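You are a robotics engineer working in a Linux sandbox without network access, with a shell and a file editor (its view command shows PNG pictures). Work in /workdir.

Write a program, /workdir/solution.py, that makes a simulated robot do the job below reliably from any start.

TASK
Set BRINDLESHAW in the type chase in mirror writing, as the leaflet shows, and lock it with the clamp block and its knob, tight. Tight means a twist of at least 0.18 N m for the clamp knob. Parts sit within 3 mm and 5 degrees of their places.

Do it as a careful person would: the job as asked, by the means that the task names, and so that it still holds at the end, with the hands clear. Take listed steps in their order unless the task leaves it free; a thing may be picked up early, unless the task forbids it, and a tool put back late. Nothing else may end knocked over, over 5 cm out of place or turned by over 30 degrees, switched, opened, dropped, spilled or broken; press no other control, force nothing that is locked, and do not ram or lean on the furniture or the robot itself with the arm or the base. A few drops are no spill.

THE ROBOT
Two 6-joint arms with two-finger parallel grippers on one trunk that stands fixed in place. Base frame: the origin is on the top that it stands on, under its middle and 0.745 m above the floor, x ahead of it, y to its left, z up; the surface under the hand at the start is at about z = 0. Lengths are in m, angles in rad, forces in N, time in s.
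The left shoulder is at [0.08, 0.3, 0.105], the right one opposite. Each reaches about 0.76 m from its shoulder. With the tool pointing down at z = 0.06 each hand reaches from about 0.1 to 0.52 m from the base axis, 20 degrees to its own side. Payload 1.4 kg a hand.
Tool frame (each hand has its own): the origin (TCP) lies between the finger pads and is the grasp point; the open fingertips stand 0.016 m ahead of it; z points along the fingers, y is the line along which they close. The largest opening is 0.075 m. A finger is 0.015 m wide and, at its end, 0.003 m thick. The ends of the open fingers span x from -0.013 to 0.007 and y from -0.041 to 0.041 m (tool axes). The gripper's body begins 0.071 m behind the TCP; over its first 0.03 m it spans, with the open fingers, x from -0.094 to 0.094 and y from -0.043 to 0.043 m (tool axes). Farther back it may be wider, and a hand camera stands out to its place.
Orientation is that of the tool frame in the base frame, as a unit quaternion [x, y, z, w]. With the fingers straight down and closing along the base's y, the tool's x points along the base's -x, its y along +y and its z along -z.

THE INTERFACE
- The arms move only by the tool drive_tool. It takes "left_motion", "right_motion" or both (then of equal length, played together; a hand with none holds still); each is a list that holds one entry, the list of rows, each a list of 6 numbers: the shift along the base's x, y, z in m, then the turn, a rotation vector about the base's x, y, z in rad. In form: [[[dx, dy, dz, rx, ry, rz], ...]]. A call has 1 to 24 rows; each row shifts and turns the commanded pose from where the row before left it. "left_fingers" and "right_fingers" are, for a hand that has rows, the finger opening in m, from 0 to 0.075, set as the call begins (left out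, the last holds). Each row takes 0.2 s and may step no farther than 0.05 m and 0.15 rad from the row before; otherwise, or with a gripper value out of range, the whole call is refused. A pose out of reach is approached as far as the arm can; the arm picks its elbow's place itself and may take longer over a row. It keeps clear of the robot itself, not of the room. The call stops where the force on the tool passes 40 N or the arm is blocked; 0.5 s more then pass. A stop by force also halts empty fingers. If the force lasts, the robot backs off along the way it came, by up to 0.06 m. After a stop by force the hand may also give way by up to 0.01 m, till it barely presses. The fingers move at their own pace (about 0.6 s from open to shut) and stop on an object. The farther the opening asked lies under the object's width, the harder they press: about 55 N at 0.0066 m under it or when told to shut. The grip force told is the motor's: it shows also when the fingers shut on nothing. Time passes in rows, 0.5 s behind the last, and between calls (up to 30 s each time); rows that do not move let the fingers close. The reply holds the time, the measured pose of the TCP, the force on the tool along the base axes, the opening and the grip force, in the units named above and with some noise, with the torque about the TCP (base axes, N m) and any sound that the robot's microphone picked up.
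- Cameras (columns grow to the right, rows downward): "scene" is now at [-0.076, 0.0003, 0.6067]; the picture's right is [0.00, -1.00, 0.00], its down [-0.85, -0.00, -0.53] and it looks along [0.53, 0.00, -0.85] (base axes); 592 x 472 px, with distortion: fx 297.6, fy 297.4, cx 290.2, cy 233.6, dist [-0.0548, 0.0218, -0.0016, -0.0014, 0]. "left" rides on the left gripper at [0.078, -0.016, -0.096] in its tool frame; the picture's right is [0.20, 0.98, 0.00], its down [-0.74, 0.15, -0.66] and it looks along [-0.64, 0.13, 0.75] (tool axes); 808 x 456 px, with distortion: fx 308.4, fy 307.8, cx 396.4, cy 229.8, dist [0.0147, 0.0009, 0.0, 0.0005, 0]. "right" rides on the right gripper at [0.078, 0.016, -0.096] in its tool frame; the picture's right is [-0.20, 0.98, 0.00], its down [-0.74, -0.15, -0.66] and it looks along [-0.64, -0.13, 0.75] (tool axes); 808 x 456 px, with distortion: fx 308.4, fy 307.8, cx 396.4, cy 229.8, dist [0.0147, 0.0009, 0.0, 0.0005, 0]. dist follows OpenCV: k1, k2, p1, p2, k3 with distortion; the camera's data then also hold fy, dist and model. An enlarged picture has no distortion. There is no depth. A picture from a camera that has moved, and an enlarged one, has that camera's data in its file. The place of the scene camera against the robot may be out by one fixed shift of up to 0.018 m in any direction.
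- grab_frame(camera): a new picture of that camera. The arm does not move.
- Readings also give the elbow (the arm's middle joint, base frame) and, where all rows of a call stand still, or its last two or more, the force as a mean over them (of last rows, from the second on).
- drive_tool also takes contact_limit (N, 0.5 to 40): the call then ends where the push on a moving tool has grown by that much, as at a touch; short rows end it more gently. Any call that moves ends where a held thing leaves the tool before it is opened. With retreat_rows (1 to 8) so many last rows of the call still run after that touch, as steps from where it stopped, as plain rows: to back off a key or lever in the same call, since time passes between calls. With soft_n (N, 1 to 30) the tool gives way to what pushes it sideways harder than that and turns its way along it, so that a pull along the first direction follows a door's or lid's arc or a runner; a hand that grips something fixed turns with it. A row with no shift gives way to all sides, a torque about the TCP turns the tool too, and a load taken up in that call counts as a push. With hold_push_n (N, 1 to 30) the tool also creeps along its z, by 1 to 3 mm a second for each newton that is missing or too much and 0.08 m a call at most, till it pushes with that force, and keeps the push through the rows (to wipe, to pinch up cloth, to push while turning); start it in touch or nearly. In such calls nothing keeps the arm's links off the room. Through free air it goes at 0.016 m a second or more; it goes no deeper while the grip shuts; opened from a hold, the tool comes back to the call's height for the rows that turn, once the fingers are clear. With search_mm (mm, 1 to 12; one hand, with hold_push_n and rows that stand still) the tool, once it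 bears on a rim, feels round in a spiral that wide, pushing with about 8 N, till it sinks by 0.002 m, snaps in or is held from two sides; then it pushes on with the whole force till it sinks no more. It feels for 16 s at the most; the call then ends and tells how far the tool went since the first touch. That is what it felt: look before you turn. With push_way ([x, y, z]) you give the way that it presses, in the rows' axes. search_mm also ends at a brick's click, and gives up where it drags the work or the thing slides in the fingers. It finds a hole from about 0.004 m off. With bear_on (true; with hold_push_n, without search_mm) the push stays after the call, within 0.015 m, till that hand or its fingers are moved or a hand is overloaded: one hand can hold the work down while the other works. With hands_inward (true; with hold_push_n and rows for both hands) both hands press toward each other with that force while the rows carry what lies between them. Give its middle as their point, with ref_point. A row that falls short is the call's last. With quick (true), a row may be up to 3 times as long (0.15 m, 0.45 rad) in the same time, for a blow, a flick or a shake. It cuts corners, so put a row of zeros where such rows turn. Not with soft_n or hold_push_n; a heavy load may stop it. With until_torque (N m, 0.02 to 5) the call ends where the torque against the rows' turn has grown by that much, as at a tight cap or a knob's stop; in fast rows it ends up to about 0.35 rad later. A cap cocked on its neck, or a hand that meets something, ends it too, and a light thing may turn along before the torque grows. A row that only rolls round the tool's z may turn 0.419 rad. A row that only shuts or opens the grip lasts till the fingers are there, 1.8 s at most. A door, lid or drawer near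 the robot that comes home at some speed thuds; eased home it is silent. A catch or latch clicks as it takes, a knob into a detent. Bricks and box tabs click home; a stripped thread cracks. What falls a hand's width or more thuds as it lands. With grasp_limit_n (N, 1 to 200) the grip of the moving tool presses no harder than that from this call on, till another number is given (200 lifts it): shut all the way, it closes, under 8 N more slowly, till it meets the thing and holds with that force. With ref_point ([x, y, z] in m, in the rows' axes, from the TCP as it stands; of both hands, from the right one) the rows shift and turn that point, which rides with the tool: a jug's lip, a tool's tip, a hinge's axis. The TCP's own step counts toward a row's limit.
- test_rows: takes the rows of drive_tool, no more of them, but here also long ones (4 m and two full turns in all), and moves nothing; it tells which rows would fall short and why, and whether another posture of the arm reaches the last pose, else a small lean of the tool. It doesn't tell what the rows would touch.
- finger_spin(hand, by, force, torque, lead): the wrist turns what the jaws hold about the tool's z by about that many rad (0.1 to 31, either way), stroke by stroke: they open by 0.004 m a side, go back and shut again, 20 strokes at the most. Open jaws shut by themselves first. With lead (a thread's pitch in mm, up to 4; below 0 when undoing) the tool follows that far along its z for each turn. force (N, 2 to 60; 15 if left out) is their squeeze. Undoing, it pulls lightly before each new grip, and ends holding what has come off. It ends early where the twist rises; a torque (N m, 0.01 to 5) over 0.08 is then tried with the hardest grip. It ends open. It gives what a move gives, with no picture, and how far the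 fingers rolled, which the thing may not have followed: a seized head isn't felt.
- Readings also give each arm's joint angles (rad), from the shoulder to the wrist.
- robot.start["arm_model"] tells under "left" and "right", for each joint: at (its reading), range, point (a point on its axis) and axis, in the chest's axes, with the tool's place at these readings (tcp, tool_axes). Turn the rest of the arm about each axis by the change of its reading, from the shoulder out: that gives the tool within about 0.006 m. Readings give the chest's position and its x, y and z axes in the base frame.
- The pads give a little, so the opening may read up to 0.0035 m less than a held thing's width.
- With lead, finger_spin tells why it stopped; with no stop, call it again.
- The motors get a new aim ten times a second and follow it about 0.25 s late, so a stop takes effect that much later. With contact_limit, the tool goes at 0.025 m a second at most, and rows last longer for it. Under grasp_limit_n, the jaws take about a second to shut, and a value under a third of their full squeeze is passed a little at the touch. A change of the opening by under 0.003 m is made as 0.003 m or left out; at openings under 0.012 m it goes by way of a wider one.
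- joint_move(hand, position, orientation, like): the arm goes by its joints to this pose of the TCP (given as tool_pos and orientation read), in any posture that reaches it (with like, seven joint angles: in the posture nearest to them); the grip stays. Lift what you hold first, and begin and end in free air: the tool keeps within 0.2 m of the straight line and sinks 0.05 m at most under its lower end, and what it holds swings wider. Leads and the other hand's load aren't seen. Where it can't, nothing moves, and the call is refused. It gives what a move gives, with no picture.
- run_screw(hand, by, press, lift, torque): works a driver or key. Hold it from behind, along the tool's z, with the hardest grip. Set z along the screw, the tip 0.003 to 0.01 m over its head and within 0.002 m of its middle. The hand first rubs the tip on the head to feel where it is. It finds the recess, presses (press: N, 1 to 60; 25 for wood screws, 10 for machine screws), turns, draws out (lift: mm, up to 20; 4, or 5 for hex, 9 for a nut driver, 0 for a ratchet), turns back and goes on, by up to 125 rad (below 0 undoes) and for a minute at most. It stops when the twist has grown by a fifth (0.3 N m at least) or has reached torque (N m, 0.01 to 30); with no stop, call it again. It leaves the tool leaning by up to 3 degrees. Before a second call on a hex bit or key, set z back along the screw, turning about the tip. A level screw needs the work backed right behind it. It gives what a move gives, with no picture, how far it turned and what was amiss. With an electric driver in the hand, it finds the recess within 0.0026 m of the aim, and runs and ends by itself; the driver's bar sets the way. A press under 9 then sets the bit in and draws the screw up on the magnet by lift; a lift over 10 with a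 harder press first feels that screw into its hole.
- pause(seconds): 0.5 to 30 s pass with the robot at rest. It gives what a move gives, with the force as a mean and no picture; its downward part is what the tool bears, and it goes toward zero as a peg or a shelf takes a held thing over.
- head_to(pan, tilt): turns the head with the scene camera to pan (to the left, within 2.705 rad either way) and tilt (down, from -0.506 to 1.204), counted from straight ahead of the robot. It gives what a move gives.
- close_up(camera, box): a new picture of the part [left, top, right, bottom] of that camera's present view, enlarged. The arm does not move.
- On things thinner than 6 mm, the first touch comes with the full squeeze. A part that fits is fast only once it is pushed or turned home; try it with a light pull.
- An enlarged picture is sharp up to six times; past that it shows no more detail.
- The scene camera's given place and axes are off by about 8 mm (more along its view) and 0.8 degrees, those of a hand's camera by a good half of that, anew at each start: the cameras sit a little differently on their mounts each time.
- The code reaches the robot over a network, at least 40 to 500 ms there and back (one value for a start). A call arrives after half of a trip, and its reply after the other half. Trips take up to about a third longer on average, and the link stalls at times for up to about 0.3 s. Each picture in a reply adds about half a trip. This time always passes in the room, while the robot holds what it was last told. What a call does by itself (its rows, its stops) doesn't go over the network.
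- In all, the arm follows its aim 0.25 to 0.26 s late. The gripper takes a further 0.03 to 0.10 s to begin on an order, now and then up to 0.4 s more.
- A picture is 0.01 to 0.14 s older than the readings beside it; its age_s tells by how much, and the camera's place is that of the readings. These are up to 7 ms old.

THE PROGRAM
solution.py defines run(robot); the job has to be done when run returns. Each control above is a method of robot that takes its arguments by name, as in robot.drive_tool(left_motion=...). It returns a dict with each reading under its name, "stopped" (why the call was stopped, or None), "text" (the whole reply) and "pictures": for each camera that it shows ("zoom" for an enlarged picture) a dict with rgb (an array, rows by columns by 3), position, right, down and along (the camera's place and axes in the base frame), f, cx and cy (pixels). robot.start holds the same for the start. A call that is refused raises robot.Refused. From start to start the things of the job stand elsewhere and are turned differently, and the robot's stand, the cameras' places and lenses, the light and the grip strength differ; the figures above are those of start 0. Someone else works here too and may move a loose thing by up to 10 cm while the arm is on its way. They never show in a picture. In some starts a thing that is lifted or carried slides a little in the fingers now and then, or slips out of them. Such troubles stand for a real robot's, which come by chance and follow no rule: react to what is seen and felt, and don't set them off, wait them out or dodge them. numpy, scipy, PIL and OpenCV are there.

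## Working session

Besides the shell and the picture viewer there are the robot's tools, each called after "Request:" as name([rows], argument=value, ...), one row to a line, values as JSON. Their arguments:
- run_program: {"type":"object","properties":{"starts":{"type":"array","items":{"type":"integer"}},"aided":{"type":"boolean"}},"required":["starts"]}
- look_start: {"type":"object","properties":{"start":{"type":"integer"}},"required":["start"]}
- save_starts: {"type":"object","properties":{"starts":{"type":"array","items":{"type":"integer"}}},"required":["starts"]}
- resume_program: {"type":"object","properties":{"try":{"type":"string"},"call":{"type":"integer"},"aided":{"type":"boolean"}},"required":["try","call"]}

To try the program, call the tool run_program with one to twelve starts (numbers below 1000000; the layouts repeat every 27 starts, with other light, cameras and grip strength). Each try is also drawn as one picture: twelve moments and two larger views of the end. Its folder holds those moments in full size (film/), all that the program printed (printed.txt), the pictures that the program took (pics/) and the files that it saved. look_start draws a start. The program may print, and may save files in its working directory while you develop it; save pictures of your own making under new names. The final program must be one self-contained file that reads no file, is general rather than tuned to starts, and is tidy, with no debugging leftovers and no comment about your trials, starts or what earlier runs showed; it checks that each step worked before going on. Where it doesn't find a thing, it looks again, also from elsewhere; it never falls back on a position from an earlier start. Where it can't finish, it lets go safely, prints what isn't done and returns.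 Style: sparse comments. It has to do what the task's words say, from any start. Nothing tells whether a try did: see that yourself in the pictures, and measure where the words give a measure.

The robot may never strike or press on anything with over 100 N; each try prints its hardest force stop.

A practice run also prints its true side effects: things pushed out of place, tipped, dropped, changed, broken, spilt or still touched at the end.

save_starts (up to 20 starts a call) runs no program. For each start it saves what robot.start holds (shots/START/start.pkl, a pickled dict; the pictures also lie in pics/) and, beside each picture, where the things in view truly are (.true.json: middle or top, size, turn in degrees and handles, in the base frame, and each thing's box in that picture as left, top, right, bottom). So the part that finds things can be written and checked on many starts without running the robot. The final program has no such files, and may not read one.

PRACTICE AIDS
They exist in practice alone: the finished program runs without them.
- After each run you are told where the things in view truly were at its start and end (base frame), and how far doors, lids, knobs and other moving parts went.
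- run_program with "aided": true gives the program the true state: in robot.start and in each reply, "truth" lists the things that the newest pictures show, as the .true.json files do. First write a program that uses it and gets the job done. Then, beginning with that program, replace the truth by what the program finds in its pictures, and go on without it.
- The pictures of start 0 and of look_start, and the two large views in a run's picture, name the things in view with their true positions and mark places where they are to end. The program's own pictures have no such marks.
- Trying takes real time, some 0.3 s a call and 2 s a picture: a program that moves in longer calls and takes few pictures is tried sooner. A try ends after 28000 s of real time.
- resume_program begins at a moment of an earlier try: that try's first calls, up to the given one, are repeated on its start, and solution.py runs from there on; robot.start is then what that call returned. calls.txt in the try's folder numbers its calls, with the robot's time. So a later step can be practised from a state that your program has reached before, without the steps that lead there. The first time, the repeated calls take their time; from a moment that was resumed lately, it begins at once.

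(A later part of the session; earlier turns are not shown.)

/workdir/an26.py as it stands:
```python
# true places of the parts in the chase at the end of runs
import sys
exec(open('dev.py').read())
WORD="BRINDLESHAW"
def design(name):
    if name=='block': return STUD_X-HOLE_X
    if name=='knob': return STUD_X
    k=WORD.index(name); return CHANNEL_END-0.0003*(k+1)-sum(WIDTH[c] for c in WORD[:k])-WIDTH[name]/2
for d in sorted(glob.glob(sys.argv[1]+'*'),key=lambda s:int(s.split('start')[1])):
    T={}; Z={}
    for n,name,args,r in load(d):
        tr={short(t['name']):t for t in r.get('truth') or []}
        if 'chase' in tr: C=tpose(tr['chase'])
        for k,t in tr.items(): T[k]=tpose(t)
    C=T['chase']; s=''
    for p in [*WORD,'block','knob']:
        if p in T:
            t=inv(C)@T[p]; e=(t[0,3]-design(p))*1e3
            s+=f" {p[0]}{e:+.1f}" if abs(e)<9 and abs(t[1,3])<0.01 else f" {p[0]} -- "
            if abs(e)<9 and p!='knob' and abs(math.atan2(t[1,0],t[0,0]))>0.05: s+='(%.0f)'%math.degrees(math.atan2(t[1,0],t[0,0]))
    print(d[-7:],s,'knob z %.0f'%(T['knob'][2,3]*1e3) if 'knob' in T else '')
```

```bash
cd /workdir && cat src/devlog.py && cat src/e12.py && cat src/droptest3.py && cat final.py && cat an69.py
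```

```text
import pickle as _pickle, time as _time
np.set_printoptions(precision=4, suppress=True, linewidth=170)


class _Logged:
    """Development only: records every call and reply."""
    def __init__(self, robot):
        self._r = robot
        self.start = robot.start
        self.Refused = robot.Refused
        self._f = open("log.pkl", "wb")
        self.n = 0
        self.truth = {}
        self._put("start", {}, robot.start)

    def _put(self, name, args, r):
        for t in r.get("truth") or []:
            self.truth[t["name"]] = t
        lite = {k: v for k, v in r.items() if k != "pictures"}
        lite["pictures"] = {c: {k: v for k, v in p.items() if k != "rgb"} for c, p in (r.get("pictures") or {}).items()}
        _pickle.dump((self.n, name, args, lite), self._f)
        self._f.flush()

    def note(self, tag, **kw):
        _pickle.dump((self.n, "note", dict(tag=tag, **kw), {}), self._f)
        self._f.flush()

    def __getattr__(self, name):
        fn = getattr(self._r, name)
        def call(**kw):
            r = fn(**kw)
            self.n += 1
            self._put(name, kw, r)
            return r
        return call


_run = run


def run(robot):
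    t0 = _time.time()
    lg = _Logged(robot)
    globals()["LOG"] = lg
    try:
        _run(lg)
    except Exception as e:
        import traceback
        traceback.print_exc(file=_notes)
        _notes.flush()
        print("CRASH", repr(e)[:200])
    finally:
        print("real seconds", round(_time.time() - t0), "cpu", round(_time.process_time()), "calls", lg.n, "troubles at", _troubles)


U = np.array([1e3, 1e3, 1e3, 57.3, 57.3, 57.3])
_notes = open("notes.txt", "w")


_troubles = []


def note(*a):
    if a[0] == "TROUBLE":
        _troubles.append(LOG.n)
    print(LOG.n, *[np.array2string(np.asarray(v), precision=1, floatmode="fixed") if isinstance(v, (np.ndarray, list)) else v for v in a], file=_notes, flush=True)


def show(tag, views, model, t):
    import sys
    if sys._getframe(2).f_code.co_name == "best_lie":
        return
    for k, v in enumerate(views):
        im = np.ascontiguousarray(v.rgb[:, :, ::-1].astype(np.uint8))
        if v.hidden is not None:
            cv2.drawContours(im, cv2.findContours((v.hidden > 0.5).astype(np.uint8), cv2.RETR_LIST, cv2.CHAIN_APPROX_SIMPLE)[0], -1, (255, 0, 255), 1)
        e = model(apply(inv(t), v.eye[:3, 3]))
        for u in v.project(apply(t, e[:, :3])):
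            if abs(u).max() < 3000:
                cv2.circle(im, tuple(np.round(u * 8).astype(int).tolist()), 10, (0, 255, 0), -1, cv2.LINE_AA, 3)
        cv2.imwrite(f"fit_{LOG.n:04d}_{tag}_{k}.jpg", im)


def _short(n):
    n = n.split()
    return n[1].upper() if n[0] == "letter" else n[0] if n[-1] == "tray" else {"leaflet": "card"}.get(n[-1], n[-1])


def true_pose(name):
    for n, t in LOG.truth.items():
        if _short(n) == name:
            return pose((*t["centre"][:2], t["foot_top_z"][0]), (0, 0, math.radians(t["yaw"])))


def check(camera, name, w):
    t = true_pose(part_of(name))
    if fallen(name):
        tr = [v for n, v in LOG.truth.items() if _short(n) == part_of(name)]
        note("   truth", name, apply(w[name], size_of(name) * (0, 0, 0.5)) * 1e3, rotvec(w[name]) * 57.3, tr and (tr[0]["centre"], tr[0].get("tilt"), tr[0]["yaw"], tr[0]["foot_top_z"]).__repr__())
    elif t is not None:
        d = difference(t, w[name], np.zeros(3)) * U
        note("   truth", name, d[[0, 1, 2, 5]], "WRONG" if np.abs(d[:2]).max() > 45 or (abs(d[5]) > 10 and name != "knob") else "")


def state():
    return str([(t["yaw"], t["centre"]) for n, t in LOG.truth.items() if "knob" in n or "chase" in n])


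def devend(job):
    if "chase" in job.world:
        job.head.turn(math.atan2(job.world["chase"][1, 3], job.world["chase"][0, 3]))
        job.look(job.head)


_read = Arm.read


def _reading(self, reply):
    _read(self, reply)
    self.force = np.array(reply[self.name + "_force"])


Arm.read = _reading


PARTS = ("block", "knob")
_rng = np.random.default_rng()
_todo = {"block", "knob"}
_pick = Job.pick


def _dropping(self, name):
    _pick(self, name)
    if name in _todo:
        _todo.discard(name)
        arm = next(a for a in self.arms if a.holds)
        at = apply(arm.tool @ arm.in_hand, (0, 0, 0.012))
        for k in range(30):
            a = _rng.uniform(0, 2 * math.pi)
            tilt = _rng.uniform(0.25, 0.6) * np.array([math.cos(a), math.sin(a), 0]) * (1 - k / 40)
            t = pose(at, tilt) @ pose(-at) @ arm.tool
            if self.can_reach(arm, t, 0.02):
                break
        before = arm.tool
        note("DROPPING", name, tilt * 57.3)
        arm.drive(arm.straight(t, 0.01))
        arm.grip(arm.opening + 0.012)
        arm.drive(arm.straight(lift(0.01) @ before, 0.01))
        raise Stopped("test drop")


Job.pick = _dropping


PARTS = tuple("BRINDL")
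_rng = np.random.default_rng()
_todo = set("RNDL")
_approach = Job.approach


def _dropping(self, arm, t):
    _approach(self, arm, t)
    name = arm.holds
    if name in _todo:
        _todo.discard(name)
        off = np.array([_rng.uniform(-0.014, 0.001), _rng.uniform(0.002, 0.012) * _rng.choice([-1, 1]), 0])
        note("DROPPING", name, off * 1e3)
        arm.drive(arm.straight(pose(self.world["chase"][:3, :3] @ off) @ arm.tool, 0.01))
        arm.grip(arm.opening + 0.012)
        raise Stopped("test drop")


Job.approach = _dropping
"""Builds the delivered file: the sources without the development notes."""
import re,ast,sys
src=''.join(open(f'/workdir/src/{f}.py').read() for f in 'kin view track models solids find world sight plan job'.split())
lines=src.split('\n')
tree=ast.parse(src); drop=set()
def dev(n): return isinstance(n,ast.Expr) and isinstance(n.value,ast.Call) and getattr(n.value.func,'id','') in ('note','show','check','devend')
for n in ast.walk(tree):
    if dev(n) or isinstance(n,ast.If) and not n.orelse and all(map(dev,n.body)):
        drop|=set(range(n.lineno-1,n.end_lineno))
out='\n'.join(l for k,l in enumerate(lines) if k not in drop)
ast.parse(out)
assert not re.search(r'\b(note|show|check|devend|state)\(|\bLOG\b|\* U\b',out)
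open(sys.argv[1] if len(sys.argv)>1 else '/workdir/solution.py','w').write(out)
print(len(out.split('\n')),'lines; longest',max(map(len,out.split('\n'))))
exec(open('offline.py').read())
rng=np.random.default_rng(int(sys.argv[1])); n=0; bad=0; t0=time.time()
while time.time()-t0<float(sys.argv[2]):
    c=pose((rng.uniform(0.1,0.43),rng.uniform(-0.26,0.26),0),(0,0,rng.uniform(-math.pi,math.pi)))
    card=pose((rng.uniform(0.54,0.61),c[1,3]+rng.uniform(-0.1,0.15),0),(0,0,-math.pi/2+rng.uniform(-0.12,0.1)))
    pts=apply(c,[(x,y,0.005) for x in np.linspace(-0.125,0.125,9) for y in (-0.035,0,0.035)])
    feet=[(pose((0.06,y,0)),(-0.06,-0.06,0),(0.06,0.06,0.1)) for y in (0.3,-0.3)]
    if distance(pts,MAST[:1]+feet+card_solids(card))<0.015: continue
    ends=apply(c,[(0.107,0,0),(-0.0975,0,0)])[:,:2]
    r=np.linalg.norm(ends[:,None]-[(0.06,0.3),(0.06,-0.3)],axis=2)
    if not ((r>0.1)&(r<0.5)).any(1).all(): continue
    j=make({'chase':c,'card':card}); n+=1
    res={p:j.ways_to_set(p) for p in ('B','R','I','D','H','A','W','block','knob')}
    miss=[p for p,w in res.items() if not w]
    if miss:
        bad+=1
        print(c[:2,3],round(math.degrees(yaw_of(c))),'card',card[:2,3],miss,[(j.goal(p)[:2,3].round(2).tolist()) for p in miss],flush=True)
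print(n,bad)
```

```bash
cd /workdir && ./build.sh plan.py job.py
```

```text
(no output)
```

Request:
run_program(starts=[23], aided=true)

```text
start 23: the program ran to its end; ended at 1260 s after 921 calls; force stops 0; side effects: none; picture: runs/033_start23/film.png
truly, at the start (base frame, m): type chase middle [0.156, 0.017, 0.02], turned -98.0 degrees; letter r type middle [0.359, 0.261, 0.016], turned -67.0 degrees; letter i type middle [0.28, 0.309, 0.016], turned -67.0 degrees; letter n type middle [0.168, -0.307, 0.016], turned -90.0 degrees; letter d type middle [0.222, -0.307, 0.016], turned -90.0 degrees; letter l type middle [0.222, -0.357, 0.016], turned -90.0 degrees; letter e type middle [0.301, 0.399, 0.016], turned -67.0 degrees; letter s type middle [0.222, -0.257, 0.016], turned -90.0 degrees; letter h type middle [0.34, 0.307, 0.016], turned -67.0 degrees; letter a type middle [0.261, 0.355, 0.016], turned -67.0 degrees; letter w type middle [0.3, 0.263, 0.016], turned -67.0 degrees; clamp block middle [0.4, 0.041, 0.011], turned -68.0 degrees; clamp knob middle [0.29, -0.024, 0.009], turned -10.0 degrees; letter t type middle [0.32, 0.353, 0.016], turned -67.0 degrees; left type tray middle [0.305, 0.319, 0.006], turned -67.0 degrees; right type tray middle [0.195, -0.332, 0.006], turned -90.0 degrees
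truly, at the end (base frame, m): type chase middle [0.156, 0.017, 0.02], turned -98.0 degrees; letter b type middle [0.142, -0.087, 0.024], turned -98.0 degrees; letter r type middle [0.143, -0.073, 0.024], turned -98.0 degrees; letter i type middle [0.145, -0.061, 0.024], turned -98.0 degrees; letter n type middle [0.147, -0.049, 0.024], turned -98.0 degrees; letter d type middle [0.149, -0.033, 0.024], turned -98.0 degrees; letter l type middle [0.151, -0.02, 0.024], turned -98.0 degrees; letter e type middle [0.153, -0.007, 0.024], turned -98.0 degrees; letter s type middle [0.155, 0.007, 0.024], turned -98.0 degrees; letter h type middle [0.157, 0.021, 0.024], turned -98.0 degrees; letter a type middle [0.159, 0.037, 0.024], turned -98.0 degrees; letter w type middle [0.162, 0.057, 0.024], turned -98.0 degrees; clamp block middle [0.167, 0.099, 0.022], turned -98.0 degrees; clamp knob middle [0.17, 0.113, 0.042], turned 74.0 degrees; letter c type middle [0.223, -0.407, 0.016], turned -90.0 degrees; right type tray middle [0.195, -0.332, 0.006], turned -90.0 degrees
BRINDLESHAW is set and the knob is tight.
real seconds 986 cpu 79 calls 921 troubles at [372, 495]
```

```bash
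cd /workdir && grep -E "TROUBLE|STOPPED|MOVED|WRONG|SET|FALLEN|ASKEW|relay|direct|gripped" runs/033_start23/notes.txt | head -80; python3 an26.py runs/033_; grep final runs/033_start23/notes.txt | tail -5 | cut -c1-120
```

```text
225 relay B right 2.22 [-0.0 -2.8 -0.0] 0.16 [ 100.0 -140.0]
232 gripped 0.02 52.2
244 direct B right 0.05 [3.1 0.0 0.0]
254 gripped 0.02 52.2
279 SET B [ 0.8 -0.3  0.6 -0.0 -0.3  0.3]
279 direct R left 0.61 [0.0 2.8 0.0]
289 gripped 0.02 52.5
294 MOVED 43 chase
315 SET R [-0.9 -0.0 -0.4  0.2  0.1  0.4]
315 direct I left 0.6 [0.0 2.8 0.0]
322 gripped 0.02 52.0
333 direct I right 0.01 [3.1 0.0 0.0]
342 gripped 0.0198 52.7
362 SET I [-0.2 -0.4 -0.1  0.2  0.1  0.4]
362 relay N right 3.95 [-0.0 -3.1  0.6] 0.08 [240.0 -60.0]
370 gripped 0.02 52.4
372 TROUBLE Trouble('N is not seen in the hand')
384 direct N right 0.0 [3.1 0.0 0.0]
394 gripped 0.02 52.1
436 SET N [ 0.8 -0.2 -0.0  0.4  0.2  0.1]
436 direct D right 0.0 [3.1 0.0 0.0]
442 gripped 0.02 52.1
463 SET D [-1.8 -0.3  0.1  0.4  0.1  0.0]
463 direct L right 0.0 [3.1 0.0 0.0]
470 gripped 0.0198 52.9
490 SET L [-0.8 -0.3 -0.0  0.2 -0.1  0.2]
490 direct E left 0.61 [0.0 2.8 0.0]
495 MOVED 1923 E
495 TROUBLE Trouble('E lies elsewhere')
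497 direct E left 0.91 [0.0 2.8 0.0]
510 gripped 0.02 52.5
543 SET E [ 0.9  0.1 -0.1  0.5  0.1  1.0]
543 direct S right 0.01 [3.1 0.0 0.0]
555 gripped 0.02 52.7
576 SET S [ 0.3 -0.1 -0.0  0.5  0.0  0.0]
576 direct H left 0.61 [0.0 2.8 0.0]
588 gripped 0.02 52.0
608 SET H [-0.6  0.2 -0.5  0.5 -0.2  0.4]
608 direct A left 0.61 [0.0 2.8 0.0]
614 gripped 0.0203 52.8
659 SET A [ 0.4  0.2 -0.6  0.4 -0.0  1.3]
659 direct W left 0.62 [0.0 2.8 0.0]
668 gripped 0.0203 52.2
693 SET W [-1.5  0.2 -0.7  0.4 -0.2  0.9]
693 direct W right 0.57 [ 3.1 -0.0 -0.3]
708 gripped 0.0203 52.3
744 SET W [-0.0  0.0 -0.7  0.4  0.2  0.1]
744 direct block left 0.61 [0.0 2.8 0.0]
753 gripped 0.02 52.4
772 SET block [-0.6 -0.1 -0.2  0.5 -0.1  0.0]
772 direct knob left 0.34 [3.0 0.8 0.0]
781 gripped 0.0278 52.6
804 STOPPED stopped in row 13 (left hand): the torque grew by the amount asked; the commanded pose is now the measured one [   64.1  -147.3   140.3    43.3   -20.3 -1065.6]
810 SET knob [  1.4   0.2   5.0   0.1  -0.6 152.1]
896 STOPPED stopped in row 20 (left hand): the held thing left the tool; the commanded pose is now the measured one [ -14.9  -39.7   52.2   26.8  114.6 -249.8]
start23  B-1.3 R-1.0 I-0.8 N-0.0 D-0.3 L+0.9 E+1.0 S+0.8 H+1.6 A+2.0 W+1.3 b-0.3 k+0.5 knob z 33
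904 final -0.07 [-1.6 -1.2  0.4] 0.31 [ 23.2 -18.0   9.4 -10.3  17.7 -39.6] [(-98.0, [0.156, 0.017, 0.02]), (81.0, [0.17
905 final -0.105 [-0.9 -1.3 -0.4] 0.34 [ 22.2 -20.2  11.7 -11.9  15.6 -44.0] [(-98.0, [0.156, 0.017, 0.02]), (79.0, [0.1
906 final -0.14 [-0.7 -1.5  0.3] 0.35 [ 21.2 -19.9  11.9 -11.3  14.0 -46.5] [(-98.0, [0.156, 0.017, 0.02]), (78.0, [0.17
907 final -0.175 [-2.1  0.2  0.0] 0.47 [ 22.4 -20.5  12.8 -12.6  16.3 -47.9] [(-98.0, [0.156, 0.017, 0.02]), (76.0, [0.1
908 final -0.21 [-2.5 -0.8  0.2] 0.47 [ 21.4 -18.3  11.5 -10.6  13.7 -52.5] [(-98.0, [0.156, 0.017, 0.02]), (74.0, [0.17
```

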